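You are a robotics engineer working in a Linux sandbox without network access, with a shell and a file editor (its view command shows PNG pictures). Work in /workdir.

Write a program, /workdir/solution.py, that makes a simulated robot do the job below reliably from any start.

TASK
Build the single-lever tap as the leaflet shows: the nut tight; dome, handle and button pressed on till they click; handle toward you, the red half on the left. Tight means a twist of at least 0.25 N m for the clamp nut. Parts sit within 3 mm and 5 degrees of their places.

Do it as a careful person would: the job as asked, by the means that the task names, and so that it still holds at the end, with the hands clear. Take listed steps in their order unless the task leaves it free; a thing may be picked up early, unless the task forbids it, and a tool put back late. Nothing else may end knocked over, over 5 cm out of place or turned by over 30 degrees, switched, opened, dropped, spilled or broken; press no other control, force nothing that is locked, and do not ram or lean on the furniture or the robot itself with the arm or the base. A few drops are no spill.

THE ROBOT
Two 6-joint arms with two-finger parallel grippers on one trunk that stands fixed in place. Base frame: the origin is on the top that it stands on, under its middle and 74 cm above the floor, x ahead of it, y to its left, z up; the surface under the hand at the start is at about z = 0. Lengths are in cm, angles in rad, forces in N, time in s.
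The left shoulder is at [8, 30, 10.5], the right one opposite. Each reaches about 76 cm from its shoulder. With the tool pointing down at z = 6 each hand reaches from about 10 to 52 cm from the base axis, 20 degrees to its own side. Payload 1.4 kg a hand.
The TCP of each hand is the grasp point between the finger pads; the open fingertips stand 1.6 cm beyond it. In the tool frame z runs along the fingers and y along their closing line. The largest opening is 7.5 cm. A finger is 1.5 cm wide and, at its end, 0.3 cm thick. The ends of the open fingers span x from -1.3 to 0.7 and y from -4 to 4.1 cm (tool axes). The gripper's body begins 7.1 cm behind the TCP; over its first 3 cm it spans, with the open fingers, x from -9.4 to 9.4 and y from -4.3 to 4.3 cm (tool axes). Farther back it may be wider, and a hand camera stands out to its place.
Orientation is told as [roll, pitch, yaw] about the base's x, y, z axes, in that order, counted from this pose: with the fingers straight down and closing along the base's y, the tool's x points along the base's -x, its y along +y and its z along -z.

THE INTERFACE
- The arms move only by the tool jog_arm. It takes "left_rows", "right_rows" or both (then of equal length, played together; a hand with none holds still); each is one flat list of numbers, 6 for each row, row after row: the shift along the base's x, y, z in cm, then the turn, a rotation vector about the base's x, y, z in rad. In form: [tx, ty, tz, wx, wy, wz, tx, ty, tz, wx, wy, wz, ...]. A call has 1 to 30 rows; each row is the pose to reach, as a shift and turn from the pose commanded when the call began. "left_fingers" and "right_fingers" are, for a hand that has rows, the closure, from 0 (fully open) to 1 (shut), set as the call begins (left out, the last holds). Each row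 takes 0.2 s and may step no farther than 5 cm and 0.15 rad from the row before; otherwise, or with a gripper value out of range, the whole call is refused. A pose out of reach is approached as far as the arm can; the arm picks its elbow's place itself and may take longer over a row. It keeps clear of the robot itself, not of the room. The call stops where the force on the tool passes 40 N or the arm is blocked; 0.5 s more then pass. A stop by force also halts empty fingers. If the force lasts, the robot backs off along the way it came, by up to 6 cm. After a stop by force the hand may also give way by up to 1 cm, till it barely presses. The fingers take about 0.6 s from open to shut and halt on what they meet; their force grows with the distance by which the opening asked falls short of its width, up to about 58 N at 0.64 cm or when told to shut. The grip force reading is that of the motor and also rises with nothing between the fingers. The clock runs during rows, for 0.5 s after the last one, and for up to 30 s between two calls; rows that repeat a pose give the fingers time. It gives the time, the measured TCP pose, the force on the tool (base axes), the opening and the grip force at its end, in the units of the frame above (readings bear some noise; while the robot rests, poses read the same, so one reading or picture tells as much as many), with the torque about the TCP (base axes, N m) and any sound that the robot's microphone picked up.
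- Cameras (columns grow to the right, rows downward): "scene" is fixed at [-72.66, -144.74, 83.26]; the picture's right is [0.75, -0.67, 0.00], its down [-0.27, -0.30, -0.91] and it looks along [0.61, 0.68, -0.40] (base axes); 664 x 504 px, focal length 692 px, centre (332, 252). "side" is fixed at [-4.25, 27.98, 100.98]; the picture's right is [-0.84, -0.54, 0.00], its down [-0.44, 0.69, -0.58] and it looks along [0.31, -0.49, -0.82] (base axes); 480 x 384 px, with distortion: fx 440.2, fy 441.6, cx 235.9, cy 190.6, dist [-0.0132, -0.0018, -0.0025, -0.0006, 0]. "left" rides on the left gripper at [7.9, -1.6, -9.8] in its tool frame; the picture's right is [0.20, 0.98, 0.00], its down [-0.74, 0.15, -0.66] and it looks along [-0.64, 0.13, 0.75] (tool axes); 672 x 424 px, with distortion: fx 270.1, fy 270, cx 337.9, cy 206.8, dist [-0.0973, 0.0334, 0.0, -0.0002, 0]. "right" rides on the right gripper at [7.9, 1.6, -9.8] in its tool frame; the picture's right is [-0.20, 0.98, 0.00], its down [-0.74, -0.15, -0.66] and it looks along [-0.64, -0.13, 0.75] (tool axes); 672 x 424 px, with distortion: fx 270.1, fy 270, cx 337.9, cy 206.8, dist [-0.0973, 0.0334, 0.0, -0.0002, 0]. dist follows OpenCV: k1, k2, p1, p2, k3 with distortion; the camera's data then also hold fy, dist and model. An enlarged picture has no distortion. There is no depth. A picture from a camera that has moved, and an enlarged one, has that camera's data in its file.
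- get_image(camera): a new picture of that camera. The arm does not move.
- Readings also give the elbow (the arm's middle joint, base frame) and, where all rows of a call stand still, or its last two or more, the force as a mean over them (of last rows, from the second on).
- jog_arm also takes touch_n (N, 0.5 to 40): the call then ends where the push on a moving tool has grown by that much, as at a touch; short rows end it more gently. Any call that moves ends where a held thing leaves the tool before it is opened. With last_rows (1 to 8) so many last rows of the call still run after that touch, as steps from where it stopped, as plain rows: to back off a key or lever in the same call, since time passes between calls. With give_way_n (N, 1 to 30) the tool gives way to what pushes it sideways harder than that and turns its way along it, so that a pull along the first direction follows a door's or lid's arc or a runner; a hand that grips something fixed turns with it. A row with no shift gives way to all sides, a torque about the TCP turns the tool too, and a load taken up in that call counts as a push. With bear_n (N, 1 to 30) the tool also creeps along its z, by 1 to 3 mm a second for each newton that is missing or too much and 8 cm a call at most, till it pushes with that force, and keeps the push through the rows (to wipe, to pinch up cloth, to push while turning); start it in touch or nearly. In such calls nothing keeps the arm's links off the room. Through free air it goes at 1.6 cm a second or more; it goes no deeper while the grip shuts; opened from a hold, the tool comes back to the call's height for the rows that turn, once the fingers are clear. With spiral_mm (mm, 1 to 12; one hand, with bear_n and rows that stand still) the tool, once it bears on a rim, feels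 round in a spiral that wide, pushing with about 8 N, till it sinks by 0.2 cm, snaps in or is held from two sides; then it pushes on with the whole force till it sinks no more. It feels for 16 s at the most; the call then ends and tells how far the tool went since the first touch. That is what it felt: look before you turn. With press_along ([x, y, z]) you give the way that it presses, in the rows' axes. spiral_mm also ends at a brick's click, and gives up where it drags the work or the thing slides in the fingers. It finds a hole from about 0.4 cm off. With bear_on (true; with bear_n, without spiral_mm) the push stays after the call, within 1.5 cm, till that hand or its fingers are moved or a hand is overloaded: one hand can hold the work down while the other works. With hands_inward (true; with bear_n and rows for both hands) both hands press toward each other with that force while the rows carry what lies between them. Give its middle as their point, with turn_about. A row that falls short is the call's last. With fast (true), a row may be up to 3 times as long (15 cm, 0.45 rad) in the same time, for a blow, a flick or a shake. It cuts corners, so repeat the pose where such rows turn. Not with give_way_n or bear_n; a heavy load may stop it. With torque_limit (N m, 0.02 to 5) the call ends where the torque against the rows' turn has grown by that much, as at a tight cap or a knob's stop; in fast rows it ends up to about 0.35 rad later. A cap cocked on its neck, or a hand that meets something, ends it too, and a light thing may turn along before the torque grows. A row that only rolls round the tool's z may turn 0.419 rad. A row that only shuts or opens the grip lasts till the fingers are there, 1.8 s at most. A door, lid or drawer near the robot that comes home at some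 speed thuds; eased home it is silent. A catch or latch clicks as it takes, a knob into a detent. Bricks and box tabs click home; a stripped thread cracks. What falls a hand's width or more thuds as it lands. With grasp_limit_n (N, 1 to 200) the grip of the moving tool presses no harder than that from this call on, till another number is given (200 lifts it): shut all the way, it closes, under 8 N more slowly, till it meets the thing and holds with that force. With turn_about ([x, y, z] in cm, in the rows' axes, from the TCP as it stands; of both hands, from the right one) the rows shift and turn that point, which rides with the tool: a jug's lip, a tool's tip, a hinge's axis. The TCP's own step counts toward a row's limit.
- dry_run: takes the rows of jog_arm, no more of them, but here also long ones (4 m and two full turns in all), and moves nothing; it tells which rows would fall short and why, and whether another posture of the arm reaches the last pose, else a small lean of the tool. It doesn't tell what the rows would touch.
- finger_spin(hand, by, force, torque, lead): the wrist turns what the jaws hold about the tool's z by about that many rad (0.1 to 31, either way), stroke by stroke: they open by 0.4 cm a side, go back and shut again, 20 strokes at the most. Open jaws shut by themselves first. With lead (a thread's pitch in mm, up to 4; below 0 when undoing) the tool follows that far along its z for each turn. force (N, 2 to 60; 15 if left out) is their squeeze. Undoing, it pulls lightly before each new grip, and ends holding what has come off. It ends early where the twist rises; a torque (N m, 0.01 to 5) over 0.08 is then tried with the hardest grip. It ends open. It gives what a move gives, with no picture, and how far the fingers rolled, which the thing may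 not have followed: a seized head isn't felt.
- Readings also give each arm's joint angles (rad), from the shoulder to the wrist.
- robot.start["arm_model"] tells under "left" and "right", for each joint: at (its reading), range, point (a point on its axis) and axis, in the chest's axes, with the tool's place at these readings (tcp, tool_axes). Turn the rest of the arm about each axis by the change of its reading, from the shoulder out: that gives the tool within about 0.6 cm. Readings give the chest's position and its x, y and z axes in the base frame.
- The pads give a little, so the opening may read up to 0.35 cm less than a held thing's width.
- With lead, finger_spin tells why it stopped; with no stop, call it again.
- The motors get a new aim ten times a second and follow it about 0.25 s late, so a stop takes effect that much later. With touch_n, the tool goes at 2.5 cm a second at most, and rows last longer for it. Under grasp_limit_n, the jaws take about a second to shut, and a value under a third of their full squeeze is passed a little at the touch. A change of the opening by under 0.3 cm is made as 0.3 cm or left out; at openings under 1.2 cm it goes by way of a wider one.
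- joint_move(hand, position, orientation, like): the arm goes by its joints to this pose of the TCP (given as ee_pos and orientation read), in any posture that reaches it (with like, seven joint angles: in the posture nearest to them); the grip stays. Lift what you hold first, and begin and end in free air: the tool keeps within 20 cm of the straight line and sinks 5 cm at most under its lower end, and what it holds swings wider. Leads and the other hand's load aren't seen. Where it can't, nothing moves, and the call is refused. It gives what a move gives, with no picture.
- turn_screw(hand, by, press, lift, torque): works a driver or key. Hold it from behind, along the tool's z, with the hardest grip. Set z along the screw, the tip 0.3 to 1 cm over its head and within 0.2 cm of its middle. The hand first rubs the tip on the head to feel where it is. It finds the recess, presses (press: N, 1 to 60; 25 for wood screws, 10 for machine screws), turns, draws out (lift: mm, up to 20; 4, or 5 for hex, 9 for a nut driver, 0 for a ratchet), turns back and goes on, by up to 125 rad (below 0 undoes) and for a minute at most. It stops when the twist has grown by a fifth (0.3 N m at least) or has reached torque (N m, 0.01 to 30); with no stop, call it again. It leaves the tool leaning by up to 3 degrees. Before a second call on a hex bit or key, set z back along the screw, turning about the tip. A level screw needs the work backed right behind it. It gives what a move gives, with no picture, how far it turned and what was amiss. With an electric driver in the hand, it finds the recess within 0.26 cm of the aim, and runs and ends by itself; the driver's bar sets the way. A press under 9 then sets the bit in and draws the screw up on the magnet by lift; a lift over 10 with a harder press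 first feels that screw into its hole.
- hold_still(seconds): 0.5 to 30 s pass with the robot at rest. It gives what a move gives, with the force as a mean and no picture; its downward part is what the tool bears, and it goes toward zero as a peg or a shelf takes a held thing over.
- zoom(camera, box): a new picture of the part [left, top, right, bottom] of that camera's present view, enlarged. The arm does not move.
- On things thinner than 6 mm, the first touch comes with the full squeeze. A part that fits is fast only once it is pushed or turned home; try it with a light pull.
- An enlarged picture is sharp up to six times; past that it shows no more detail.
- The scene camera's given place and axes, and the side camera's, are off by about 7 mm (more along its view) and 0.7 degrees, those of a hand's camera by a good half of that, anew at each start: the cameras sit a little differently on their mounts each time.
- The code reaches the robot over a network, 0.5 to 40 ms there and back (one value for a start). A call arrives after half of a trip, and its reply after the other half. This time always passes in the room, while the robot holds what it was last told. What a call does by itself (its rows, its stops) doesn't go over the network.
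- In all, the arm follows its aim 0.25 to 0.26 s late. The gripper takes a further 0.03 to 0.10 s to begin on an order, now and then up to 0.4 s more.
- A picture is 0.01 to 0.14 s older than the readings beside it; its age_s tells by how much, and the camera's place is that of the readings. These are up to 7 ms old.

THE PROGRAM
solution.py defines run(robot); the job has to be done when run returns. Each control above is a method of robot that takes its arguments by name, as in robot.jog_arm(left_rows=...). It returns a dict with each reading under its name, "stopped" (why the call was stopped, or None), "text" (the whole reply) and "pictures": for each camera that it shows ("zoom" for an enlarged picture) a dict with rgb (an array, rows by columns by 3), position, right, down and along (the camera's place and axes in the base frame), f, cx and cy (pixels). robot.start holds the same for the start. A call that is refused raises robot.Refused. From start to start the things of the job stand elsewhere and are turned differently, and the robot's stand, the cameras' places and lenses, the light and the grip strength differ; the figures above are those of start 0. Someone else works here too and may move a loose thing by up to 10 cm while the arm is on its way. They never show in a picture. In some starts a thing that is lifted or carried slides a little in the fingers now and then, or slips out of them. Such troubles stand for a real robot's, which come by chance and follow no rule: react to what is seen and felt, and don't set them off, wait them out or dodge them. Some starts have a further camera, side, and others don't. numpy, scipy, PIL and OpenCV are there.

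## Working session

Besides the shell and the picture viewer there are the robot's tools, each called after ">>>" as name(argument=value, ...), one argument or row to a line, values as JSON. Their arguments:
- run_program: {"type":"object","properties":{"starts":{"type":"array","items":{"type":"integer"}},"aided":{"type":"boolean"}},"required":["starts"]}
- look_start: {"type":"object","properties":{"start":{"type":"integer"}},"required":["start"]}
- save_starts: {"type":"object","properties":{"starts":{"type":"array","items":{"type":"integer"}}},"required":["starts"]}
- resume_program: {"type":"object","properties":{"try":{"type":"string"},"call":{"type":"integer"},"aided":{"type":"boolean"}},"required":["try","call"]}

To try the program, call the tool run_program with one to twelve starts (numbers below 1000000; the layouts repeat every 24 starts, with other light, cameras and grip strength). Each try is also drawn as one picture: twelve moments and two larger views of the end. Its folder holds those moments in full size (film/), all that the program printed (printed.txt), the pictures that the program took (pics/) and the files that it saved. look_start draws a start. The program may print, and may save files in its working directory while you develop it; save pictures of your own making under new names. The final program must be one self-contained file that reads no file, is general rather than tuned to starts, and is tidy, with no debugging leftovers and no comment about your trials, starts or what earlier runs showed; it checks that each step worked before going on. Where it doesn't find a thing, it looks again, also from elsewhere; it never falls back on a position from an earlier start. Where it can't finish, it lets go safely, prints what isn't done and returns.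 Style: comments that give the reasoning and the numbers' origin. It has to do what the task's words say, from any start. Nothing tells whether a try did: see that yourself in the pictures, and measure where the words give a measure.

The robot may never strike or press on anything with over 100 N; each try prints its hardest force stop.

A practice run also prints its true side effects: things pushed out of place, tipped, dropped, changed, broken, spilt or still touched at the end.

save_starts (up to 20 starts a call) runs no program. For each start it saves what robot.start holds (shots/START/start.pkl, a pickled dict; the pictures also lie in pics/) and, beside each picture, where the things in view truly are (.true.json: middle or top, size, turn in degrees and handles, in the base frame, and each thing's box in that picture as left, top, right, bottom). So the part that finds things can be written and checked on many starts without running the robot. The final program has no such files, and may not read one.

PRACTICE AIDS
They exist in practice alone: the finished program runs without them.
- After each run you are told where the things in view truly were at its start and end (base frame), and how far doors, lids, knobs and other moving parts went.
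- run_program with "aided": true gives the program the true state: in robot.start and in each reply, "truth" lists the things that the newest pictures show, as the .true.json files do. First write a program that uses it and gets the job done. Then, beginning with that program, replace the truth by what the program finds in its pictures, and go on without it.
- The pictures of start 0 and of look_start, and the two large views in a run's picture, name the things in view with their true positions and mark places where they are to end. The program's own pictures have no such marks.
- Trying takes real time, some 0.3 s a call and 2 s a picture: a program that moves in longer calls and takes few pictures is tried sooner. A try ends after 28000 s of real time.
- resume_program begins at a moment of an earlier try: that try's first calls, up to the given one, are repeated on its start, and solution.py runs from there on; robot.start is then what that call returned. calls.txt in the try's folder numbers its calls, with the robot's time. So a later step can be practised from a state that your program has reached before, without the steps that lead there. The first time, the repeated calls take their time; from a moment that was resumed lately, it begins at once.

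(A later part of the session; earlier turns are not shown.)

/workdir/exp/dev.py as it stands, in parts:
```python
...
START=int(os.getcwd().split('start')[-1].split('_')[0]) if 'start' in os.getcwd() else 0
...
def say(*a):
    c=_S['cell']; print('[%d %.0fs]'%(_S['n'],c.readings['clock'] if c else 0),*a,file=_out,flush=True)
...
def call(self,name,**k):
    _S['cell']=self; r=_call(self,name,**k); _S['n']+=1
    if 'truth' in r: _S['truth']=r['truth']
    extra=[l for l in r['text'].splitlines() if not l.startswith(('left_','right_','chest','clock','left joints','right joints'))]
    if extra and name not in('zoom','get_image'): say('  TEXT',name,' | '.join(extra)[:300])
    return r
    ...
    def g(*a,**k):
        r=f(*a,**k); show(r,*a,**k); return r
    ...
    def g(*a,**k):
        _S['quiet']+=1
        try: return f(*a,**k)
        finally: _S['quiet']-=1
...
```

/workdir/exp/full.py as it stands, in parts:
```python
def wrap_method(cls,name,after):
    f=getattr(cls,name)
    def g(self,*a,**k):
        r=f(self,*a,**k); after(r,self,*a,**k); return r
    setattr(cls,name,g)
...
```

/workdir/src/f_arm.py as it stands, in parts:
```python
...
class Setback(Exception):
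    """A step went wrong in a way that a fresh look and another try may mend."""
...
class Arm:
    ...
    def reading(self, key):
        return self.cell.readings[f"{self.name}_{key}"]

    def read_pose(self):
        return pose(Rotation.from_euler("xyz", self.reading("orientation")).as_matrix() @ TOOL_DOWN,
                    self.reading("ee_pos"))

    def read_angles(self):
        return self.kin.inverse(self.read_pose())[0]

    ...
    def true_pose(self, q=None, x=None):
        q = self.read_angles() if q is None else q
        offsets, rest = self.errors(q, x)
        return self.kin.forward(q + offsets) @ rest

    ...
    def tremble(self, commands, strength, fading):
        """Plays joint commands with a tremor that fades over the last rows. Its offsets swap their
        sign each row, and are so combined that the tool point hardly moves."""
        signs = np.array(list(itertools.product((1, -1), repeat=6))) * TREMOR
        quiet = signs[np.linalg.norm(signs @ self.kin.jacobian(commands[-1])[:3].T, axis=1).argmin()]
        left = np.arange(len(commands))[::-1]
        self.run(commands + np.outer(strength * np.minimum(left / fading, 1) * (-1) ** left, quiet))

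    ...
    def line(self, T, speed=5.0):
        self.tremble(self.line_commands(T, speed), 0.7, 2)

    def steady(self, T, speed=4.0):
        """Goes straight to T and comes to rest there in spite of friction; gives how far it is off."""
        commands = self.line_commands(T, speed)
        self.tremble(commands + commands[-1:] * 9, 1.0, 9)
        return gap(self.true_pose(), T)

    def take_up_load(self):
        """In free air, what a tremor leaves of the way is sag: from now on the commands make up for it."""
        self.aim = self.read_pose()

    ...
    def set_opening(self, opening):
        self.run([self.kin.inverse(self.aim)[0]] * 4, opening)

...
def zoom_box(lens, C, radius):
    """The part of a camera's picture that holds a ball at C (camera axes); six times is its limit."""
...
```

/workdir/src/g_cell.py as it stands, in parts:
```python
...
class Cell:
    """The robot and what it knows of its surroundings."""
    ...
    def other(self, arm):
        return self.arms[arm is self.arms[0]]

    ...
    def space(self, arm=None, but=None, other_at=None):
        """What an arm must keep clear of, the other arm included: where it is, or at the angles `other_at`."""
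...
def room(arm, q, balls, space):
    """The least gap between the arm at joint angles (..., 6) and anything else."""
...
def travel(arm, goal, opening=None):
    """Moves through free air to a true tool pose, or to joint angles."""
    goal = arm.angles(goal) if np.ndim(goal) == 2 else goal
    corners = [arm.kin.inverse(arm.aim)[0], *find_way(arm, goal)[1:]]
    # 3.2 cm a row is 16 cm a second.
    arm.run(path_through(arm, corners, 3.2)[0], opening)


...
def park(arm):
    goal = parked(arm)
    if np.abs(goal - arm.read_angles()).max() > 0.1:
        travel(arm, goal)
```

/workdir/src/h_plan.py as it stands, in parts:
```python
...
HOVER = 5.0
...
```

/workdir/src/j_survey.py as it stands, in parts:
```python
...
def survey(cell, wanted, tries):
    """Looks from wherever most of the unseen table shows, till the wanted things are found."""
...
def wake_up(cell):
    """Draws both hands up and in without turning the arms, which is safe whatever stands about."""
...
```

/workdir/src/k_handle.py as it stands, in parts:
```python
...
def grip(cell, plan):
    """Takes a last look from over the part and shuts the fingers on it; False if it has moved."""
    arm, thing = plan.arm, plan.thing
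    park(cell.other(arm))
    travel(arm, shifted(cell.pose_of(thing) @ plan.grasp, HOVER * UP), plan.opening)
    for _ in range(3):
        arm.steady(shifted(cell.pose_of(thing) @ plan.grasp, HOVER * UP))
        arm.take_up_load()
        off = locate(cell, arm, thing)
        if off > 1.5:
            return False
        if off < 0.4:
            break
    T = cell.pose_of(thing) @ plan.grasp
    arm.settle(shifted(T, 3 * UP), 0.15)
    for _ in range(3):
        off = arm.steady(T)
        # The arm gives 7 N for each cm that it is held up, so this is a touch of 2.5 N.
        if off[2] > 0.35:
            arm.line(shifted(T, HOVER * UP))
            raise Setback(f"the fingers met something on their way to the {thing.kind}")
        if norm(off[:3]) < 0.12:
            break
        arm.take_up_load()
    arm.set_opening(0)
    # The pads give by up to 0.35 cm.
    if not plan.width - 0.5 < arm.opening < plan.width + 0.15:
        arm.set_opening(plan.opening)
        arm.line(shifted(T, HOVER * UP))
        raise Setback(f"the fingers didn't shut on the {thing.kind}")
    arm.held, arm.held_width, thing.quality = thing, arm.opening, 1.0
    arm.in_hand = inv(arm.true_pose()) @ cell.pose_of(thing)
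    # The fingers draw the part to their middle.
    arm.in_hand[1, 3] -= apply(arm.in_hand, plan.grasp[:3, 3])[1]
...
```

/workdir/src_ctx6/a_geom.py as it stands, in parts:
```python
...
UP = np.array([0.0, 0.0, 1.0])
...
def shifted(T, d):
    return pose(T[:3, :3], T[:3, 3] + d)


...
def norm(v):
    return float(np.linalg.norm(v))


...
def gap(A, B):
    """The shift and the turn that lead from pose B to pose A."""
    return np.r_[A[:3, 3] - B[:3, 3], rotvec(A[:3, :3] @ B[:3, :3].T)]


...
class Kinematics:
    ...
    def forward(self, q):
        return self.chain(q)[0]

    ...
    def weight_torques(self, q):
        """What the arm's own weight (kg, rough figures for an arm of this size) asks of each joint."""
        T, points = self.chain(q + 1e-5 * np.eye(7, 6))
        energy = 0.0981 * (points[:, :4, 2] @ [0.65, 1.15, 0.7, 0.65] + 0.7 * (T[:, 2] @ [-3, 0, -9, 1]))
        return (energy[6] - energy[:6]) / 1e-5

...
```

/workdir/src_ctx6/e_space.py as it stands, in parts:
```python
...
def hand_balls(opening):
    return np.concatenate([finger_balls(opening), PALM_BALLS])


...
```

```bash
cd /workdir && cat exp/dev.py exp/full.py && cat tools/ov.py tools/build.py tools/rp.py && cat resume.txt
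```

```text
import pickle, os, time, sys, json, glob
np.set_printoptions(precision=2,suppress=True,linewidth=200)
START=int(os.getcwd().split('start')[-1].split('_')[0]) if 'start' in os.getcwd() else 0
_out=open('out.txt','w'); _S={'n':0,'k':0,'cell':None}
def say(*a):
    c=_S['cell']; print('[%d %.0fs]'%(_S['n'],c.readings['clock'] if c else 0),*a,file=_out,flush=True)
def g6(d): return np.r_[d[:3],np.degrees(d[3:])].round(2)
_call=Cell.call
def call(self,name,**k):
    _S['cell']=self; r=_call(self,name,**k); _S['n']+=1
    if 'truth' in r: _S['truth']=r['truth']
    extra=[l for l in r['text'].splitlines() if not l.startswith(('left_','right_','chest','clock','left joints','right joints'))]
    if extra and name not in('zoom','get_image'): say('  TEXT',name,' | '.join(extra)[:300])
    return r
Cell.call=call
def overlay(view,bodies,tag):
    im=view.rgb.copy()
    for sh,T in bodies:
        e=view.edge_points(sh,T,4)
        for (u,v) in e['uv']:
            im[int(v+.5),int(u+.5)]=(255,0,255)
    _S['k']+=1; cv2.imwrite('o%03d_%03d_%s.jpg'%(_S['k'],_S['n'],tag),im[...,::-1],[cv2.IMWRITE_JPEG_QUALITY,92])
def logged(name,show):
    f=globals()[name]
    def g(*a,**k):
        r=f(*a,**k); show(r,*a,**k); return r
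    globals()[name]=g
def keep(view,sh,f,name,text=''):
    say('   fit',name,'score %.2f n %d surprise %.0f'%(f.score,f.count,f.surprise),g6(gap(f.T,f.prior)),text,'o%d'%(_S['k']+1))
    overlay(view,[(sh,f.T)],name.replace(' ',''))
def miss(kind,T):
    c=lambda T: apply(T,(7.6,0,4.5)) if kind=='spout' else apply(T,(7,0,0)) if kind=='peg board' else T[:3,3]
    L=[true_pose_of(t) for t in saved_truth(START) if KINDS[t['name']]==kind]
    if not L: return 0,0
    B=min(L,key=lambda B:norm(c(B)-c(T)))
    if kind=='spout' and abs(B[2,2])<.5: return norm((c(B)-c(T))[:2]),math.degrees(tilt_of(T)-tilt_of(B))
    return norm((c(B)-c(T))[:2]),math.degrees(wrap(math.atan2(T[1,0],T[0,0])-math.atan2(B[1,0],B[0,0])))
_search=search; _S['quiet']=0
def search(view,shape,poses,covariance,others=(),keep_=2,**k):
    f=_search(view,shape,poses,covariance,others,k.get('keep',keep_))
    if not _S['quiet']: keep(view,shape,f,next((k[0] for k,s in _shapes.items() if s is shape),'tap'))
    return f
def quiet(name):
    f=globals()[name]
    def g(*a,**k):
        _S['quiet']+=1
        try: return f(*a,**k)
        finally: _S['quiet']-=1
    globals()[name]=g
quiet('examine'); quiet('check_known')
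logged('rated',lambda f,sight,kind,fit: hasattr(f,'view') and keep(f.view,shape_of(kind),f,kind,'col %.2f share %.2f EX q %.2f range %.0f off %.1f yaw %.0f'%(f.colour,f.share,f.quality,norm(f.T[:3,3]-f.view.eye),*miss(kind,f.T))))
logged('offers',lambda r,cell,arm,sight,kind,rests: r and say('   offers',kind,['%.2f/%.2f off %.0f'%(f.quality,f.colour,miss(kind,f.T)[0]) for f in r]))
def _known(r,cell,arm,sight): _S['sight']=sight
logged('check_known',_known)
def _scan(r,cell,arm,*a,**k):
    v=_S['sight'].view; b=v.blockers; v.blockers=b[:2]
    overlay(v,[(sh,v.T@A) for sh,A in b[2:]],'scan')
    say('SCAN',arm.name,arm.read_angles(),'missing',[t.kind for t in cell.things if not t.sure],'o%d'%_S['k'])
logged('scan',_scan)
KINDS={'base ring':'base ring','glide ring':'glide ring','tap spout':'spout','tap cartridge':'cartridge','clamp nut':'nut','dome cover':'dome','tap handle':'handle','red and blue button':'button','single-lever tap leaflet':'leaflet','peg board':'peg board','ribbed board':'ribbed board'}
def true_pose_of(t):
    k=KINDS[t['name']]; c=np.array(t['centre']); yaw=math.radians(t['yaw'])
    if k=='leaflet': return flat_pose(c[0],c[1],0,yaw)@flat_pose(0,-9.65,0,-math.pi/2)
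    if k=='peg board': return flat_pose(c[0],c[1],0,yaw)@flat_pose(7,0,0,math.pi)
    if k=='ribbed board': return flat_pose(c[0],c[1],0,yaw)
    R=rot([0,0,yaw-math.pi/2])
    if k=='spout':
        R=R@rot([0,math.radians(t['tilt']),0]); return pose(R,c-R@[7.6,0,4.5])
    if k=='handle': c=c-R@[3.1,0,0]
    return pose(R,(c[0],c[1],t['foot_top_z'][0]))
def saved_truth(s):
    T={}
    for f in glob.glob(f'/workdir/shots/{s%24}/pics/*.true.json'):
        for t in json.load(open(f))['things']: T[(t['name'],tuple(t['centre']))]=t
    return list(T.values())
def show_truth(name=''):
    for t in _S.get('truth',[]):
        if name in t['name']: say('   TRUE',t['name'],t['centre'],'yaw',t['yaw'],'tilt',t['tilt'],t['foot_top_z'])
import io
class _P(pickle.Pickler):
    def persistent_id(self,o):
        if isinstance(o,type) and globals().get(o.__name__) is o: return ('cls',o.__name__)
        if o is _S.get('robot'): return ('robot',)
class _U(pickle.Unpickler):
    def persistent_load(self,p): return globals()[p[1]] if p[0]=='cls' else _S['robot']
def checkpoint(tag,state):
    with open('ck_%s.pkl'%tag,'wb') as f: _P(f).dump((state,_S['n'],_S['cell'].readings['clock']))
    say('CHECKPOINT',tag,'call',_S['n'])
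def resumed(robot):
    """the state of the checkpoint named in /workdir/resume.txt, if this is a resumed try"""
    _S['robot']=robot
    if robot.start.get('clock',1)==0: return None
    state,_S['n'],clock=_U(open('/workdir/'+open('/workdir/resume.txt').read().strip(),'rb')).load()
    return state
def wrap_method(cls,name,after):
    f=getattr(cls,name)
    def g(self,*a,**k):
        r=f(self,*a,**k); after(r,self,*a,**k); return r
    setattr(cls,name,g)
def announced(name,text):
    f=globals()[name]
    def g(*a,**k):
        say(name.upper(),text(*a,**k)); return f(*a,**k)
    globals()[name]=g
TRUE_NAME={v:k for k,v in KINDS.items()}
def truth(kind): show_truth(TRUE_NAME[kind])
def plan_text(p):
    return '%s %s cost %.1f %s lean %.2f open %.1f at %s target %s'%(p.thing.kind,p.arm.name,p.cost,'final' if p.final else 'VIA',tilt_of(-p.grasp),p.opening,p.thing.T[:2,3],np.r_[p.target[:3,3],yaw_of(p.target)])
logged('best_plan',lambda r,*a: say('plan',plan_text(r)))
announced('grip',lambda cell,plan: plan_text(plan))
logged('grip',lambda r,cell,plan: say('gripped',r,plan.arm.opening,plan.arm.reading('grasp_force'),plan.arm.read_angles(),g6(gap(inv(plan.arm.in_hand),plan.grasp)) if r else ''))
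logged('locate',lambda r,cell,arm,thing: (say('located',thing.kind,'off %.2f'%r,cell.pose_of(thing)[:3,3]),truth(thing.kind)))
logged('inspect',lambda r,cell,arm,thing,*a: (say('inspected',thing.kind,r,g6(gap(cell.stack[thing],np.eye(4)))),truth(thing.kind)))
logged('examine',lambda f,cell,arm,kind,T,others,shift=None: shift and keep(f.view,shape_of(kind),f,kind,'LOCATE'))
logged('look_in_hand',lambda r,cell,arm: truth(arm.held.kind))
announced('put_down',lambda cell,arm,wish=None: arm.held.kind)
announced('let_go',lambda cell,arm,on_tap=None: '%s %s'%(arm.held.kind,(arm.true_pose()@arm.in_hand)[:3,3]))
announced('swivel',lambda cell,step,yaw: '%s %.2f'%(step.kind,yaw))
announced('survey',lambda cell,wanted,tries: [t.kind for t in wanted][:2])
logged('go_to_view',lambda r,cell,arm,thing,*a: say('view',thing.kind,arm.name,arm.true_pose()[:3,3],'lean %.2f'%tilt_of(-arm.true_pose())))
wrap_method(Arm,'steady',lambda r,self,*a: say('  steady',g6(r)))
def fstate(self):
    return 'z %.2f %s F %s M %s op %.2f'%(self.height,g6(gap(self.place,self.goal(self.height)))[[0,1,3,4,5]],self.arm.reading('ft_force'),self.arm.reading('wrist_torque'),self.arm.opening)
wrap_method(Fitting,'see',lambda r,self,*a,**k: say('  see',fstate(self)))
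wrap_method(Fitting,'play',lambda r,self,h,f=0,t=0,**k: say('  play to %.2f F %.0f turn %.2f:'%(np.ravel(h)[-1],np.ravel(f)[-1],np.ravel(t)[-1]),fstate(self)))
for _n in ('approach','slide_on','press','tighten','swivel'):
    def _w(n):
        f=getattr(Fitting,n)
        def g(self,*a):
            say(n.upper(),self.step.kind,*a); f(self,*a); say('done',n,self.step.secured); truth(self.step.kind)
        setattr(Fitting,n,g)
    _w(_n)
_init=Setback.__init__
def _sb(self,*a): _init(self,*a); say('SETBACK',*a)
Setback.__init__=_sb
_persist=persist; _S['p']=0; _S['skip']=0
def persist(cell,step,action):
    _S['p']+=1
    if _S['p']<_S['skip']: return True
    checkpoint('p%d'%_S['p'],dict(cell=cell,p=_S['p']))
    say('=====',action.__name__,step.kind); r=_persist(cell,step,action); say('RESULT',action.__name__,step.kind,r,'setbacks',step.setbacks,'cpu %.0f'%time.process_time()); return r
_run=run
def run(robot):
    global Cell,wake_up,survey
    st=resumed(robot)
    if st:
        cell=_S['cell']=st['cell']; cell.readings=robot.start; _S['skip']=st['p']; real=survey
        def first(*a):
            global survey
            survey=real
        wake_up=lambda cell: None; survey=first
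        undone=build(cell); withdraw(cell); print(undone)
    else: _run(robot)
    say('END')
import sys,glob; sys.path.insert(0,'/workdir/tools')
from mont import mont
run=sys.argv[1]; fs=[]
for a in sys.argv[4:]:
    s,o=a.split(':'); fs+=glob.glob(f'/workdir/runs/{run}_start{s}/o{int(o):03d}_*.jpg')
mont(fs,'/tmp/m.png',int(sys.argv[2]),float(sys.argv[3]))
import sys,glob
parts=sorted(glob.glob('/workdir/src/*.py'))+sys.argv[1:]
open('/workdir/solution.py','w').write('\n\n'.join(open(p).read().rstrip('\n')+'\n' for p in parts))
import sys,io; sys.path.insert(0,'/workdir/tools')
from sv import *
class _U(pickle.Unpickler):
    def persistent_load(self,p): return globals()[p[1]] if p[0]=='cls' else None
def load_ck(run,s,tag):
    st,n,clock=_U(open(f'/workdir/runs/{run}_start{s}/ck_{tag}.pkl','rb')).load(); return st
def whole_views(run,s,cell):
    for f in sorted(glob.glob(f'/workdir/runs/{run}_start{s}/pics/*.png')):
        name=f.split('_')[-1][:-4]
        if name not in('left','right') or f.split('/')[-1].startswith('000'): continue
        arm=cell.arms[name=='right']; v=View(load_pic(f))
        v.blockers=[(Shape(*hand_pieces(0,0.12)),inv(arm.mount))]
        yield f.split('/')[-1],arm,v
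runs/013_start9/ck_tight.pkl
```

```bash
cd /workdir && grep -n -B14 -A3 "SETBACK the fingers met" runs/019_start6/out.txt | grep -v "fit \|TRUE" | cut -c1-170 | head -40; grep -n -B12 -A3 "SETBACK the fingers met" runs/019_start2/out.txt | grep -v "fit \|TRUE" | cut -c1-170 | head -30;  grep -n -B12 -A1 "SETBACK the fingers met" runs/019_start0/out.txt | grep -v "fit \|TRUE" | cut -c1-170 | head -30; grep -h gripped runs/019_start*/out.txt | cut -c1-150
```

```text
698-[429 750s] SCAN left [0.88 0.77 0.65 1.43 1.78 0.63] missing [] o171
700-[430 750s] located button off 0.07 [40.69 -7.11  0.01]
702-[430 750s] plan button left cost 4.9 final lean 0.72 open 3.8 at [40.69 -7.11] target [ 0.   0.  14.7 -0. ]
703-[430 750s] GRIP button left cost 4.9 final lean 0.72 open 3.8 at [40.69 -7.11] target [ 0.   0.  14.7 -0. ]
704-[432 756s]   steady [ 0.05 -0.06  0.33  0.02 -0.58 -0.02]
706-[433 756s] located button off 0.07 [40.76 -7.09  0.01]
708-[434 760s]   steady [ 0.03  0.06 -0.35  0.37  0.28  0.  ]
709-[435 762s]   steady [-0.03  0.09  0.01  0.24  0.   -0.23]
710-[436 765s]   steady [-0.17 -0.08 -0.01 -0.01 -0.01 -0.25]
711-[437 768s]   steady [ 0.19  0.06  0.41 -0.27 -0.31  0.09]
712:[438 770s] SETBACK the fingers met something on their way to the button
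713-[438 770s] plan button left cost 5.5 final lean 0.72 open 3.8 at [40.76 -7.09] target [ 0.   0.  14.7 -0. ]
714-[438 770s] plan button left cost 4.9 final lean 0.72 open 3.8 at [40.76 -7.09] target [ 0.   0.  14.7 -0. ]
715-[439 774s] view button left [33.1  -6.22 12.89] lean 0.58
716-[440 774s] SCAN left [1.05 0.59 1.05 1.22 2.11 1.06] missing [] o174
718-[441 774s] located button off 0.20 [40.72 -7.09  0.03]
720-[441 774s] plan button left cost 5.3 final lean 0.72 open 3.8 at [40.72 -7.09] target [ 0.   0.  14.7 -0. ]
721-[441 774s] GRIP button left cost 5.3 final lean 0.72 open 3.8 at [40.72 -7.09] target [ 0.   0.  14.7 -0. ]
722-[443 780s]   steady [ 0.16  0.06  0.5  -0.34 -0.46  0.11]
724-[444 780s] located button off 0.03 [40.73 -7.09  0.  ]
726-[445 783s]   steady [-0.04  0.01 -0.47  0.42  0.52  0.05]
727-[446 786s]   steady [ 0.05  0.12  0.05  0.08 -0.16  0.1 ]
728-[447 789s]   steady [ 0.03  0.01  0.38 -0.33 -0.07  0.13]
729:[448 791s] SETBACK the fingers met something on their way to the button
730-[448 791s] plan button left cost 6.2 final lean 0.72 open 3.8 at [40.73 -7.09] target [ 0.   0.  14.7 -0. ]
731-[448 791s] plan button left cost 5.8 final lean 0.82 open 3.8 at [40.73 -7.09] target [ 0.   0.  14.7  0. ]
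732-[449 796s] view button left [36.05 -4.92 14.42] lean 0.31
271-[160 281s] located glide ring off 0.03 [49.56 52.36  1.6 ]
274-[160 281s] plan glide ring left cost 1.5 final lean 0.36 open 7.3 at [49.56 52.36] target [ 0.   -0.    8.14 -3.14]
275-[160 281s] GRIP glide ring left cost 1.5 final lean 0.36 open 7.3 at [49.56 52.36] target [ 0.   -0.    8.14 -3.14]
276-[162 286s]   steady [ 0.04 -0.04  0.3   0.62 -0.52 -0.08]
278-[163 286s] located glide ring off 0.16 [49.59 52.2   1.6 ]
281-[164 290s]   steady [-0.06  0.09  0.02  0.11  0.25  0.38]
282-[165 293s]   steady [ 0.15  0.08  0.4   0.31 -0.22 -0.  ]
283:[166 295s] SETBACK the fingers met something on their way to the glide ring
284-[166 295s] plan glide ring left cost 1.9 final lean 0.36 open 7.3 at [49.59 52.2 ] target [ 0.   -0.    8.14 -3.14]
285-[166 295s] plan glide ring left cost 2.0 final lean 0.48 open 7.3 at [49.59 52.2 ] target [-0.    0.    8.14 -2.88]
286-[167 297s] view glide ring left [45.22 51.44 15.96] lean 0.33
38-[27 23s] SCAN right [ 0.11 -0.48  2.06  1.24  1.43 -0.41] missing [] o21
40-[28 23s] located base ring off 0.01 [ 28.61 -24.29   0.  ]
42-[28 23s] plan base ring right cost 1.2 final lean 0.36 open 7.5 at [ 28.61 -24.29] target [ 0.    0.    1.8  -3.14]
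43-[28 23s] GRIP base ring right cost 1.2 final lean 0.36 open 7.5 at [ 28.61 -24.29] target [ 0.    0.    1.8  -3.14]
44-[30 29s]   steady [ 0.02  0.02 -0.03 -0.04  0.12  0.12]
46-[31 29s] located base ring off 0.12 [ 28.5  -24.36  -0.01]
48-[32 32s]   steady [ 0.06 -0.02  0.03  0.08 -0.02  0.04]
49-[33 35s]   steady [ 0.19 -0.07  0.49 -0.27 -1.   -0.44]
50:[34 37s] SETBACK the fingers met something on their way to the base ring
51-[34 37s] plan base ring right cost 1.6 final lean 0.24 open 7.5 at [ 28.5  -24.36] target [ 0.    0.    1.8  -2.62]
--
54-[36 39s] SCAN right [ 0.36 -0.49  2.08  1.23  1.71  0.39] missing [] o24
56-[37 39s] located base ring off 0.00 [ 28.59 -24.32   0.  ]
58-[37 39s] plan base ring right cost 1.3 final lean 0.36 open 7.5 at [ 28.59 -24.32] target [ 0.    0.    1.8  -3.14]
59-[37 39s] GRIP base ring right cost 1.3 final lean 0.36 open 7.5 at [ 28.59 -24.32] target [ 0.    0.    1.8  -3.14]
60-[39 44s]   steady [ 0.03 -0.05  0.05 -0.04 -0.14 -0.2 ]
62-[40 44s] located base ring off 0.07 [ 28.52 -24.33  -0.  ]
64-[41 48s]   steady [-0.08 -0.02 -0.05  0.02 -0.01  0.09]
65-[42 51s]   steady [ 0.09 -0.01  0.5  -0.19 -0.76 -0.07]
66:[43 53s] SETBACK the fingers met something on their way to the base ring
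67-[43 53s] plan base ring right cost 1.9 final lean 0.36 open 7.5 at [ 28.52 -24.33] target [-0.    0.    1.8  -2.62]
[52 71s] gripped True 5.62 58.3 [ 0.34 -0.33  2.56  0.5   1.81  0.5 ] [ 0.03 -0.01  0.04 -0.03 -0.31  0.03]
[81 126s] gripped True 5.21 58.8 [ 1.17 -0.07  2.29  0.57  1.48 -0.19] [ 0.    0.02  0.04  0.14 -0.14  0.37]
[114 196s] gripped True 2.04 58.0 [ 0.26  0.66  1.36  0.87  1.13 -0.69] [-0.04  0.11 -0.06 -0.19  0.12  0.04]
[45 54s] gripped True 5.51 52.6 [-0.07 -0.38  2.56  0.7   1.79  0.63] [ 0.04  0.04 -0.06 -0.12  0.18  0.19]
[80 120s] gripped True 5.38 53.3 [-0.33  0.48  1.62  0.68  1.56 -0.03] [ 0.11  0.03 -0.    0.21 -0.31 -0.04]
[110 183s] gripped True 5.46 52.8 [0.   0.72 1.2  0.65 1.62 0.1 ] [-0.07  0.07 -0.28  0.26  0.26 -0.04]
[137 241s] gripped True 5.3 52.7 [-0.51 -0.3   2.46  0.72  0.91 -0.92] [-0.06 -0.03  0.04 -0.08  0.19 -0.05]
[176 314s] gripped True 5.33 53.4 [-0.51  0.76  1.15  0.95  1.32 -0.71] [ 0.   -0.    0.1   0.11 -0.14  0.07]
[200 361s] gripped True 3.31 53.5 [0.86 0.01 2.14 0.61 1.95 0.77] [ 0.    0.   -0.04  0.03 -0.09 -0.02]
[221 409s] gripped True 3.29 52.7 [ 1.24 -0.15  2.29  0.67  1.43 -0.36] [0.01 0.01 0.09 0.19 0.04 0.04]
[254 466s] gripped True 4.65 52.8 [ 0.58  0.26  1.98  0.42  1.47 -0.2 ] [ 0.03 -0.03  0.   -0.13 -0.41  0.06]
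[409 719s] gripped True 5.32 52.9 [ 0.71 -0.26  2.43  0.76  1.65  0.39] [ 0.02 -0.01  0.06 -0.09 -0.1   0.1 ]
[446 785s] gripped True 4.38 52.9 [ 0.22  0.65  1.38  0.84  1.31 -0.74] [-0.04 -0.02  0.03  0.13  0.07 -0.05]
[479 842s] gripped True 1.72 53.5 [ 0.01 -0.39  2.15  0.77  0.99 -0.67] [ 0.03  0.   -0.1   0.34 -0.   -0.09]
[494 870s] gripped True 1.87 53.1 [1.1  0.42 1.72 1.08 1.9  1.73] [ 0.03 -0.02  0.09  0.07 -0.18 -0.18]
[47 54s] gripped True 5.67 56.7 [-0.35 -0.21  2.43  0.66  1.57 -0.03] [ 0.01  0.    0.02 -0.06  0.13 -0.04]
[75 105s] gripped True 5.38 57.2 [-0.64  0.07  2.13  0.54  1.6   0.07] [ 0.06  0.06  0.1   0.16 -0.37 -0.07]
[111 175s] gripped True 5.46 56.9 [-1.09 -0.06  2.2   0.79  1.32 -0.14] [-0.02  0.02 -0.01 -0.08 -0.2  -0.21]
[135 228s] gripped True 5.43 57.1 [ 0.87  0.22  1.97  0.54  0.95 -0.84] [ 0.04  0.01  0.07 -0.12 -0.02  0.15]
[166 292s] gripped True 5.38 57.4 [-0.83  0.3   1.86  0.6   1.55 -0.07] [-0.01 -0.01  0.08  0.05  0.05 -0.04]
[190 339s] gripped True 3.3 57.1 [ 1.3  -0.01  2.16  0.63  1.45 -0.31] [ 0.05  0.01 -0.02  0.13 -0.08 -0.13]
[219 396s] gripped True 4.65 56.8 [ 0.54 -0.17  2.37  0.76  1.41 -0.8 ] [-0.01  0.04  0.01  0.08  0.36 -0.08]
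[365 639s] gripped True 5.33 57.1 [ 1.05  0.63  1.37  0.75  1.56 -0.03] [-0.    0.   -0.    0.03  0.07  0.26]
[399 699s] gripped True 4.37 56.7 [0.2  0.58 1.47 0.79 1.83 0.76] [ 0.01  0.    0.09 -0.03 -0.15 -0.1 ]
[461 821s] gripped True 1.87 57.1 [0.98 0.93 0.93 1.14 2.29 1.47] [-0.01  0.05 -0.04  0.02 -0.14  0.27]
[43 45s] gripped True 5.62 59.3 [0.44 0.42 1.77 0.47 1.77 0.42] [-0.01 -0.   -0.05 -0.16  0.15 -0.19]
[75 104s] gripped True 5.33 59.4 [-0.42  0.2   1.99  0.56  1.61  0.1 ] [-0.01 -0.01  0.02  0.03 -0.13 -0.02]
[114 175s] gripped True 5.44 58.6 [ 0.01  0.66  1.22  1.08  1.11 -1.14] [ 0.04  0.04  0.08 -0.17  0.26 -0.13]
[143 232s] gripped True 5.37 59.0 [-0.59  0.41  1.7   0.64  1.59  0.03] [ 0.03  0.02  0.12  0.21 -0.13 -0.17]
[174 287s] gripped True 3.29 58.5 [ 0.65 -0.25  2.46  1.05  1.86 -1.  ] [-0.03  0.02  0.01 -0.25  0.18  0.03]
[202 351s] gripped True 4.62 58.6 [1.14 0.21 2.03 0.39 1.59 0.07] [-0.01  0.02 -0.01  0.01 -0.08  0.02]
[225 389s] gripped True 4.62 58.6 [ 1.12  0.46  1.67  0.53  1.41 -0.27] [-0.   -0.02  0.11 -0.08 -0.09 -0.08]
[379 641s] gripped True 5.37 59.1 [0.83 0.43 1.67 0.64 1.61 0.15] [-0.01  0.01  0.09 -0.17  0.08 -0.2 ]
[412 702s] gripped True 4.4 59.0 [ 0.94  0.07  2.16  0.92  1.49 -1.72] [-0.   -0.   -0.01  0.26 -0.05 -0.15]
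[442 762s] gripped True 1.85 59.1 [0.62 0.44 1.69 0.68 1.81 0.7 ] [-0.03  0.    0.05 -0.15  0.02  0.11]
```

```bash
cd /workdir && cat > exp/t1.py <<'EOF'
def run(robot):
    cell=Cell(robot); _S['cell']=cell; wake_up(cell); survey(cell,cell.things,12); log=[]
    for arm in cell.arms[START%2:START%2+1]:
        park(cell.other(arm))
        for q1,q2,q3 in ((.55,1.15,1.1),(.75,.8,1.2),(.95,.55,1.1)):
            qs=np.array([[h,q1,q2,q3,1.57,0] for h in np.arange(-1.5,1.5,.1)]); g=room(arm,qs,hand_balls(0),cell.space(arm))
            if g.max()<2: continue
            q=qs[np.minimum(g,6).argmax()]; travel(arm,q); say(arm.read_pose()[:3,3],arm.kin.weight_torques(q).round(1))
            for s,fade in ((0,9),(.6,9),(1,9),(1.5,9),(2.2,9),(1,18),(1.5,18),(2.2,18)):
                row=[]
                for d in (1,-1,1,-1):
                    arm.run([q+d*.025*np.array([1,-1,1,1,1,1])]*3)
                    arm.tremble([q]*(fade+1+(len(row)>1)),s,fade); e=arm.read_angles()-q
                    z=gap(arm.read_pose(),arm.kin.forward(q))[2]
                    row.append('%5.2f (%4.0f %4.0f)'%(z,e[1]*1e3,e[2]*1e3))
                say(q1,s,fade,*row)
EOF
python tools/build.py exp/dev.py exp/t1.py
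```

```text
(no output)
```

>>> run_program(
  starts=[6,1],
)

```text
start 6: the program ran to its end; ended at 477 s after 234 calls; force stops 0; side effects: none; picture: runs/021_start6/film.png
truly, at the start (base frame, cm): base ring middle [26.6, 37.3, 0.6], turned 148.0 degrees; glide ring middle [33.1, 58.0, 1.8], turned -6.0 degrees; tap spout middle [21.1, 57.1, 2.6], turned -178.0 degrees; glide ring middle [32.1, 49.0, 1.8], turned -6.0 degrees; tap cartridge middle [14.4, 1.3, 3.0], turned 159.0 degrees; clamp nut middle [25.7, 19.0, 1.3], turned -61.0 degrees; dome cover middle [30.1, -10.7, 1.8], turned -155.0 degrees; tap handle middle [47.5, 21.8, 1.7], turned -73.0 degrees; red and blue button middle [41.6, -7.2, 0.5], turned 12.0 degrees; peg board middle [44.0, 54.5, 2.9], turned -90.0 degrees; ribbed board middle [32.6, 53.5, 0.8], turned -96.0 degrees; single-lever tap leaflet middle [66.2, 12.8, 13.3], turned -91.0 degrees
truly, at the end (base frame, cm): base ring middle [26.6, 37.3, 0.6], turned 148.0 degrees; glide ring middle [33.1, 58.0, 1.8], turned -6.0 degrees; tap spout middle [21.1, 57.1, 2.6], turned -178.0 degrees; glide ring middle [32.1, 49.0, 1.8], turned -6.0 degrees; tap cartridge middle [14.4, 1.3, 3.0], turned 159.0 degrees; clamp nut middle [25.7, 19.0, 1.3], turned -61.0 degrees; dome cover middle [30.1, -10.7, 1.8], turned -155.0 degrees; tap handle middle [47.5, 21.8, 1.7], turned -73.0 degrees; red and blue button middle [41.6, -7.2, 0.5], turned 12.0 degrees; ribbed board middle [32.6, 53.5, 0.8], turned -96.0 degrees

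start 1: the program ran to its end; ended at 474 s after 234 calls; force stops 0; side effects: none; picture: runs/021_start1/film.png
truly, at the start (base frame, cm): base ring middle [22.2, 22.4, 0.6], turned -46.0 degrees; glide ring middle [24.4, 47.5, 1.8], turned -25.0 degrees; tap spout middle [48.9, 24.3, 2.6], turned 6.0 degrees; glide ring middle [20.6, 39.4, 1.8], turned -25.0 degrees; tap cartridge middle [47.5, -21.3, 3.0], turned 175.0 degrees; clamp nut middle [49.7, -0.3, 1.3], turned 81.0 degrees; dome cover middle [16.2, -2.0, 1.8], turned 102.0 degrees; tap handle middle [39.4, -5.4, 1.7], turned -14.0 degrees; red and blue button middle [44.6, 16.9, 0.5], turned 9.0 degrees; peg board middle [47.7, 47.8, 2.9], turned -102.0 degrees; ribbed board middle [22.5, 43.5, 0.8], turned -115.0 degrees; single-lever tap leaflet middle [65.8, 13.1, 13.3], turned -90.0 degrees
truly, at the end (base frame, cm): base ring middle [22.2, 22.4, 0.6], turned -46.0 degrees; glide ring middle [24.4, 47.5, 1.8], turned -25.0 degrees; tap spout middle [48.9, 24.3, 2.6], turned 6.0 degrees; glide ring middle [20.6, 39.4, 1.8], turned -25.0 degrees; tap cartridge middle [47.5, -21.3, 3.0], turned 175.0 degrees; clamp nut middle [49.7, -0.3, 1.3], turned 81.0 degrees; dome cover middle [16.2, -2.0, 1.8], turned 102.0 degrees; tap handle middle [39.4, -5.4, 1.7], turned -14.0 degrees; red and blue button middle [44.6, 16.9, 0.5], turned 9.0 degrees; ribbed board middle [22.5, 43.5, 0.8], turned -115.0 degrees; peg board middle [47.7, 47.8, 2.9], turned -102.0 degrees
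```

```bash
cd /workdir && for s in 6 1; do tail -28 runs/021_start$s/out.txt | cut -d']' -f2- | cut -c1-120; done
```

```text
 SCAN right [ 0.3  -0.41  1.77  1.49  1.57 -0.  ] missing ['handle'] o29
 [ 9.19 74.4  11.85] [ 0.   9.8  5.5  0.4  0.  -0. ]
 0.55 0 9  0.09 ( -13   16) -0.45 (   1   16)  0.15 ( -11   10) -0.32 (   4    7)
 0.55 0.6 9  0.15 (  -1   -5)  0.03 (   5  -10)  0.06 (  -1   -0) -0.06 (  -0    2)
 0.55 1 9  0.03 (  -2    1) -0.07 (   2   -0)  0.13 (  -1   -3)  0.05 (   1   -4)
 0.55 1.5 9 -0.09 (   4   -3) -0.01 (  -3    5)  0.01 (   2   -5) -0.12 (   3   -0)
 0.55 2.2 9  0.10 (  -0   -4)  0.02 (   5   -9) -0.11 (   3   -2)  0.04 (   2   -6)
 0.55 1 18  0.02 (   1   -2) -0.02 (   2   -3) -0.06 (   2   -1) -0.03 (  -0    2)
 0.55 1.5 18 -0.02 (   4   -7) -0.09 (   3   -2)  0.04 (   1   -4)  0.07 (   1   -5)
 0.55 2.2 18  0.01 (   2   -3) -0.02 (  -1    2) -0.01 (   6   -9)  0.02 (   0   -2)
 [ 9.65 79.34 12.74] [ 0.  11.   5.4  0.5  0.  -0. ]
 0.75 0 9  0.21 ( -13   14) -0.40 (  14  -10)  0.35 (  -7   -1) -0.46 (  12   -4)
 0.75 0.6 9 -0.20 (  -3   13) -0.09 (   2    0)  0.09 (   4  -10) -0.02 (   7  -13)
 0.75 1 9 -0.12 (   0    4) -0.10 (   3   -2) -0.26 (  11  -10) -0.02 (  -3    7)
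 0.75 1.5 9 -0.06 (   6   -8) -0.07 (   9  -14)  0.03 (  -1    0)  0.04 (   2   -6)
 0.75 2.2 9  0.13 (   5  -14)  0.09 (  -2   -0)  0.03 (  -0   -1)  0.09 (  -3    1)
 0.75 1 18  0.11 (   0   -5)  0.09 (   1   -5) -0.16 (   0    5) -0.24 (   4    1)
 0.75 1.5 18 -0.04 (  -0    1)  0.22 (  -0   -8)  0.04 (   0   -2) -0.28 (   4    3)
 0.75 2.2 18  0.13 (  -1   -2) -0.08 (   7  -10)  0.07 (   2   -6)  0.06 (  10  -20)
 [10.11 85.87 11.07] [ 0.  12.3  5.5  0.7  0.  -0. ]
 0.95 0 9  0.42 (  -9    1) -0.46 (  -4   24)  0.26 (  12  -34) -0.28 (  27  -40)
 0.95 0.6 9 -0.27 (   4    2) -0.23 (   3    2)  0.13 (   8  -22) -0.14 (   2    1)
 0.95 1 9  0.25 (  11  -30)  0.11 (  -5    6) -0.07 (  -1    5) -0.17 (   4   -1)
 0.95 1.5 9 -0.11 ( -10   21)  0.01 (  13  -26) -0.13 (  -1    5) -0.29 (  -6   22)
 0.95 2.2 9 -0.28 (   7   -5) -0.29 (   2    6)  0.06 (   7  -15) -0.03 (  10  -20)
 0.95 1 18 -0.10 (   6   -8)  0.08 (  -4    6) -0.24 (   2    4)  0.00 (  11  -23)
 0.95 1.5 18 -0.10 (  13  -22) -0.17 (   7   -8) -0.21 (   7   -6) -0.40 (   9   -5)
 0.95 2.2 18  0.03 (  -3    4) -0.13 (  10  -16) -0.19 (  11  -16) -0.01 (  -9   17)
 SCAN right [ 1.19 -0.41  1.77  1.49  1.57 -0.  ] missing ['spout'] o31
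 [  9.   -74.39  11.8 ] [ 0.   9.8  5.5  0.4 -0.   0. ]
 0.55 0 9  0.24 (  -7    1) -0.29 (   7   -0)  0.17 (  -8    5) -0.17 (   5   -2)
 0.55 0.6 9 -0.08 (  -4    9) -0.01 (   1   -1)  0.01 (  -5    7) -0.12 (  -2    8)
 0.55 1 9  0.02 (  -2    3) -0.03 (   1   -1)  0.08 (   1   -4) -0.13 (  -1    8)
 0.55 1.5 9  0.02 (   1   -3) -0.12 (  -0    5) -0.04 (  -2    4)  0.07 (  -3    3)
 0.55 2.2 9 -0.09 (   1    2) -0.01 (  -2    3) -0.03 (   2   -1) -0.08 (   5   -5)
 0.55 1 18 -0.03 (  -1    3) -0.01 (   2   -3)  0.01 (   1   -2) -0.04 (  -0    2)
 0.55 1.5 18  0.06 (   2   -5) -0.21 (   0    8)  0.15 (  -2   -3)  0.04 (  -1    0)
 0.55 2.2 18 -0.11 (  -1    5) -0.05 (   3   -4)  0.07 (  -3    2) -0.03 (   1   -0)
 [  9.5  -79.35  12.57] [ 0.  11.   5.4  0.5 -0.   0. ]
 0.75 0 9  0.18 (  -0   -8) -0.36 (  11   -5)  0.15 (  -4    2) -0.42 (  11   -4)
 0.75 0.6 9 -0.08 (  -4   10)  0.20 (  -3   -1)  0.17 (  -6    5)  0.12 (   1   -7)
 0.75 1 9 -0.22 (  -0    9)  0.15 (   3  -10) -0.07 (  -4    9) -0.20 (   1    6)
 0.75 1.5 9 -0.13 (   1    3) -0.06 (   3   -3) -0.22 (  -1   10) -0.05 (  -4    9)
 0.75 2.2 9  0.17 (  -3   -0) -0.07 (  -1    4) -0.12 (   2    0)  0.02 (  -3    4)
 0.75 1 18 -0.15 (  -3   11) -0.24 (   0    9) -0.07 (  -2    7)  0.12 (   1   -7)
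 0.75 1.5 18  0.10 (  -3    1)  0.02 (   6  -11) -0.10 (  -2    6)  0.07 (  -2    1)
 0.75 2.2 18  0.01 (   5   -9)  0.07 (  -1   -1) -0.09 (  -2    7) -0.01 (  -1    1)
 [  9.95 -86.    10.74] [ 0.  12.3  5.5  0.7 -0.   0. ]
 0.95 0 9  0.32 (  -2   -8) -0.37 (  -1   15)  0.11 (   7  -18) -0.40 (   8   -1)
 0.95 0.6 9  0.02 (  -4    6) -0.12 ( -15   34) -0.21 (   1    4) -0.26 (  -3   15)
 0.95 1 9 -0.30 (  -3   16) -0.19 (  -9   24) -0.10 (  -1    5)  0.04 (  -4    6)
 0.95 1.5 9  0.02 (   3   -8)  0.19 (   1   -9) -0.33 (  -8   26)  0.10 (  -0   -4)
 0.95 2.2 9 -0.12 (  -3   10)  0.15 (   3  -12)  0.00 (   2   -5) -0.04 (  -4    8)
 0.95 1 18  0.09 (   3  -10) -0.39 (  -2   17) -0.04 (   5   -9) -0.09 (  -2    6)
 0.95 1.5 18  0.15 ( -13   19) -0.04 (   1   -2)  0.10 (   5  -14) -0.25 (  -7   22)
 0.95 2.2 18  0.00 (  -2    3)  0.00 (   9  -18)  0.14 (  -2   -2) -0.14 (  -2    8)
```

```bash
cd /workdir && python - <<'EOF'
import re
p='src/k_handle.py'; s=open(p).read()
old=s[s.index("    for _ in range(3):\n        off = arm.steady(T)\n        # The arm gives 7 N"):s.index("    arm.set_opening(0)\n    # The pads give")]
new='''    held_up = 0.0
    for _ in range(4):
        off = arm.steady(T)
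        # Friction holds a stretched arm up by 0.4 cm at the most; what adds up to twice that is a touch.
        held_up += off[2]
        if held_up > 0.8:
            arm.line(shifted(T, HOVER * UP))
            raise Setback(f"the fingers met something on their way to the {thing.kind}")
        if norm(off[:3]) < 0.15:
            break
        arm.take_up_load()
'''
s=s.replace(old,new); open(p,'w').write(s)
EOF
cat >> exp/full.py <<'EOF'
def snap(arm,tag,radius=16):
    cell=arm.cell; ims=[]
    for cam in ('scene','side'):
        p=cell.robot.start['pictures'].get(cam) if cam in cell.robot.start['pictures'] else None
        if p is None: continue
        C=np.array([p['right'],p['down'],p['along']])@(arm.true_pose()[:3,3]+4*UP-p['position'])
        ims.append(cell.call('zoom',camera=cam,box=zoom_box(p,C,radius))['pictures']['zoom']['rgb'])
    ims.append(cell.call('get_image',camera=arm.name)['pictures'][arm.name]['rgb'])
    _S['k']+=1; cv2.imwrite('o%03d_%03d_snap%s.jpg'%(_S['k'],_S['n'],tag),np.hstack([cv2.resize(i,(i.shape[1]*424//i.shape[0],424)) for i in ims])[...,::-1])
    say('SNAP',tag,'o%d'%_S['k'],arm.read_angles(),'F',arm.reading('ft_force'),'M',arm.reading('wrist_torque'))
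wrap_method(Arm,'steady',lambda r,self,T,*a: r[2]>.45 and self.held is None and self.true_pose()[2,3]<4 and snap(self,'blocked'))
EOF
cat > exp/t2.py <<'EOF'
_adv=advance
def advance(cell,step):
    if step.kind!='base ring' or step.thing in cell.stack: raise SystemError
    return _adv(cell,step)
_r=run
def run(robot):
    try: _r(robot)
    except SystemError: pass
EOF
python tools/build.py exp/dev.py exp/full.py exp/t2.py
```

```text
(no output)
```

>>> run_program(
  starts=[0],
)

```text
start 0: the program ran to its end; ended at 120 s after 94 calls; force stops 0; side effects: none; picture: runs/022_start0/film.png
truly, at the start (base frame, cm): base ring middle [28.4, -24.1, 0.6], turned -95.0 degrees; glide ring middle [18.0, 5.1, 1.8], turned -12.0 degrees; tap spout middle [48.3, 15.0, 2.0], turned 94.0 degrees; glide ring middle [16.1, -3.7, 1.8], turned -12.0 degrees; tap cartridge middle [57.5, -49.3, 3.0], turned 61.0 degrees; clamp nut middle [22.6, -35.9, 1.3], turned -31.0 degrees; dome cover middle [25.8, -64.2, 1.8], turned 6.0 degrees; tap handle middle [27.0, -46.1, 1.7], turned 131.0 degrees; red and blue button middle [41.3, -34.2, 0.5], turned -99.0 degrees; single-lever tap leaflet middle [60.0, -20.2, 13.3], turned -88.0 degrees; peg board middle [41.2, 4.9, 2.9], turned -96.0 degrees; ribbed board middle [17.0, 0.7, 0.8], turned -102.0 degrees
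truly, at the end (base frame, cm): base ring middle [37.0, -25.5, 2.4], turned -68.0 degrees; glide ring middle [18.0, 5.1, 1.8], turned -12.0 degrees; tap spout middle [48.3, 15.0, 2.0], turned 94.0 degrees; glide ring middle [16.1, -3.7, 1.8], turned -12.0 degrees; tap cartridge middle [57.5, -49.3, 3.0], turned 61.0 degrees; clamp nut middle [22.6, -35.9, 1.3], turned -31.0 degrees; dome cover middle [25.8, -64.2, 1.8], turned 6.0 degrees; tap handle middle [27.0, -46.1, 1.7], turned 131.0 degrees; red and blue button middle [41.3, -34.2, 0.5], turned -99.0 degrees; single-lever tap leaflet middle [60.0, -20.2, 13.3], turned -88.0 degrees; peg board middle [41.2, 4.9, 2.9], turned -96.0 degrees; ribbed board middle [17.0, 0.7, 0.8], turned -102.0 degrees
base ring: the fingers met something on their way to the base ring
base ring: the fingers met something on their way to the base ring
```

```bash
cd /workdir && grep -n "SNAP\|steady\|GRIP" runs/022_start0/out.txt | cut -c1-170 | head -30; ls runs/022_start0/*snap*
```

```text
45:[30 22s] GRIP base ring right cost 1.2 final lean 0.36 open 7.5 at [ 28.68 -24.25] target [ 0.    0.    1.8  -3.14]
46:[32 28s]   steady [-0.01  0.04 -0.04  0.05  0.14  0.09]
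49:[34 31s]   steady [ 0.04 -0.03  0.05  0.07 -0.07 -0.15]
50:[35 34s]   steady [ 0.18 -0.15  0.5  -0.32 -0.94 -0.28]
51:[38 34s] SNAP blocked o26 [ 0.23 -0.27  2.48  0.56  1.53 -0.07] F [-3.6, 0.7, 4.4] M [-0.1, -0.71, -0.08]
52:[39 37s]   steady [ 0.14 -0.13  0.5  -0.48 -0.77 -0.32]
53:[42 37s] SNAP blocked o27 [ 0.24 -0.26  2.47  0.57  1.54 -0.07] F [-5.8, -0.9, 8.7] M [-0.15, -1.11, -0.16]
62:[46 41s] GRIP base ring right cost 1.3 final lean 0.36 open 7.5 at [ 28.65 -24.27] target [ 0.    0.    1.8  -3.14]
63:[48 46s]   steady [-0.14  0.11 -0.43  0.41  0.83  0.12]
66:[50 49s]   steady [ 0.02 -0.05  0.04 -0.09 -0.1   0.16]
67:[51 52s]   steady [ 0.14 -0.04  0.53 -0.47 -0.98 -0.03]
68:[54 52s] SNAP blocked o31 [ 0.24 -0.27  2.48  0.56  1.54 -0.07] F [-2.6, -0.7, 2.6] M [-0.1, -0.16, -0.01]
69:[55 55s]   steady [ 0.12 -0.1   0.54 -0.29 -0.68 -0.1 ]
70:[58 55s] SNAP blocked o32 [ 0.24 -0.27  2.47  0.57  1.53 -0.07] F [-8.6, 0.1, 10.5] M [-0.3, -1.54, -0.15]
79:[62 59s] GRIP base ring right cost 2.0 final lean 0.48 open 7.5 at [ 28.67 -24.26] target [ 0.    0.    1.8  -2.62]
80:[64 67s]   steady [-0.24 -0.01 -0.61  0.72  0.64  0.33]
83:[66 70s]   steady [ 0.11  0.08  0.06  0.17 -0.09 -0.07]
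84:[67 72s]   steady [-0.09 -0.04 -0.04 -0.15  0.09 -0.19]
85:[68 76s]   steady [-0.08 -0.05 -0.02 -0.14  0.25  0.09]
87:[70 81s]   steady [-0.17 -0.07 -0.08 -0.23  0.46  0.02]
94:[74 87s]   steady [ 0.05 -0.01 -0.12  0.27  0.01 -0.11]
100:[76 90s]   steady [-0.12  0.03  0.07 -0.05  0.15 -0.02]
105:[78 93s]   steady [ 0.09 -0.    0.02  0.06 -0.12  0.09]
109:[80 96s]   steady [-0.1   0.   -0.06 -0.04  0.2  -0.13]
113:[82 98s]   steady [ 0.13  0.01  0.06  0.05 -0.18  0.17]
117:[84 101s]   steady [-0.09  0.02 -0.09 -0.38  0.16 -0.03]
runs/022_start0/o026_038_snapblocked.jpg
runs/022_start0/o027_042_snapblocked.jpg
runs/022_start0/o031_054_snapblocked.jpg
runs/022_start0/o032_058_snapblocked.jpg
```

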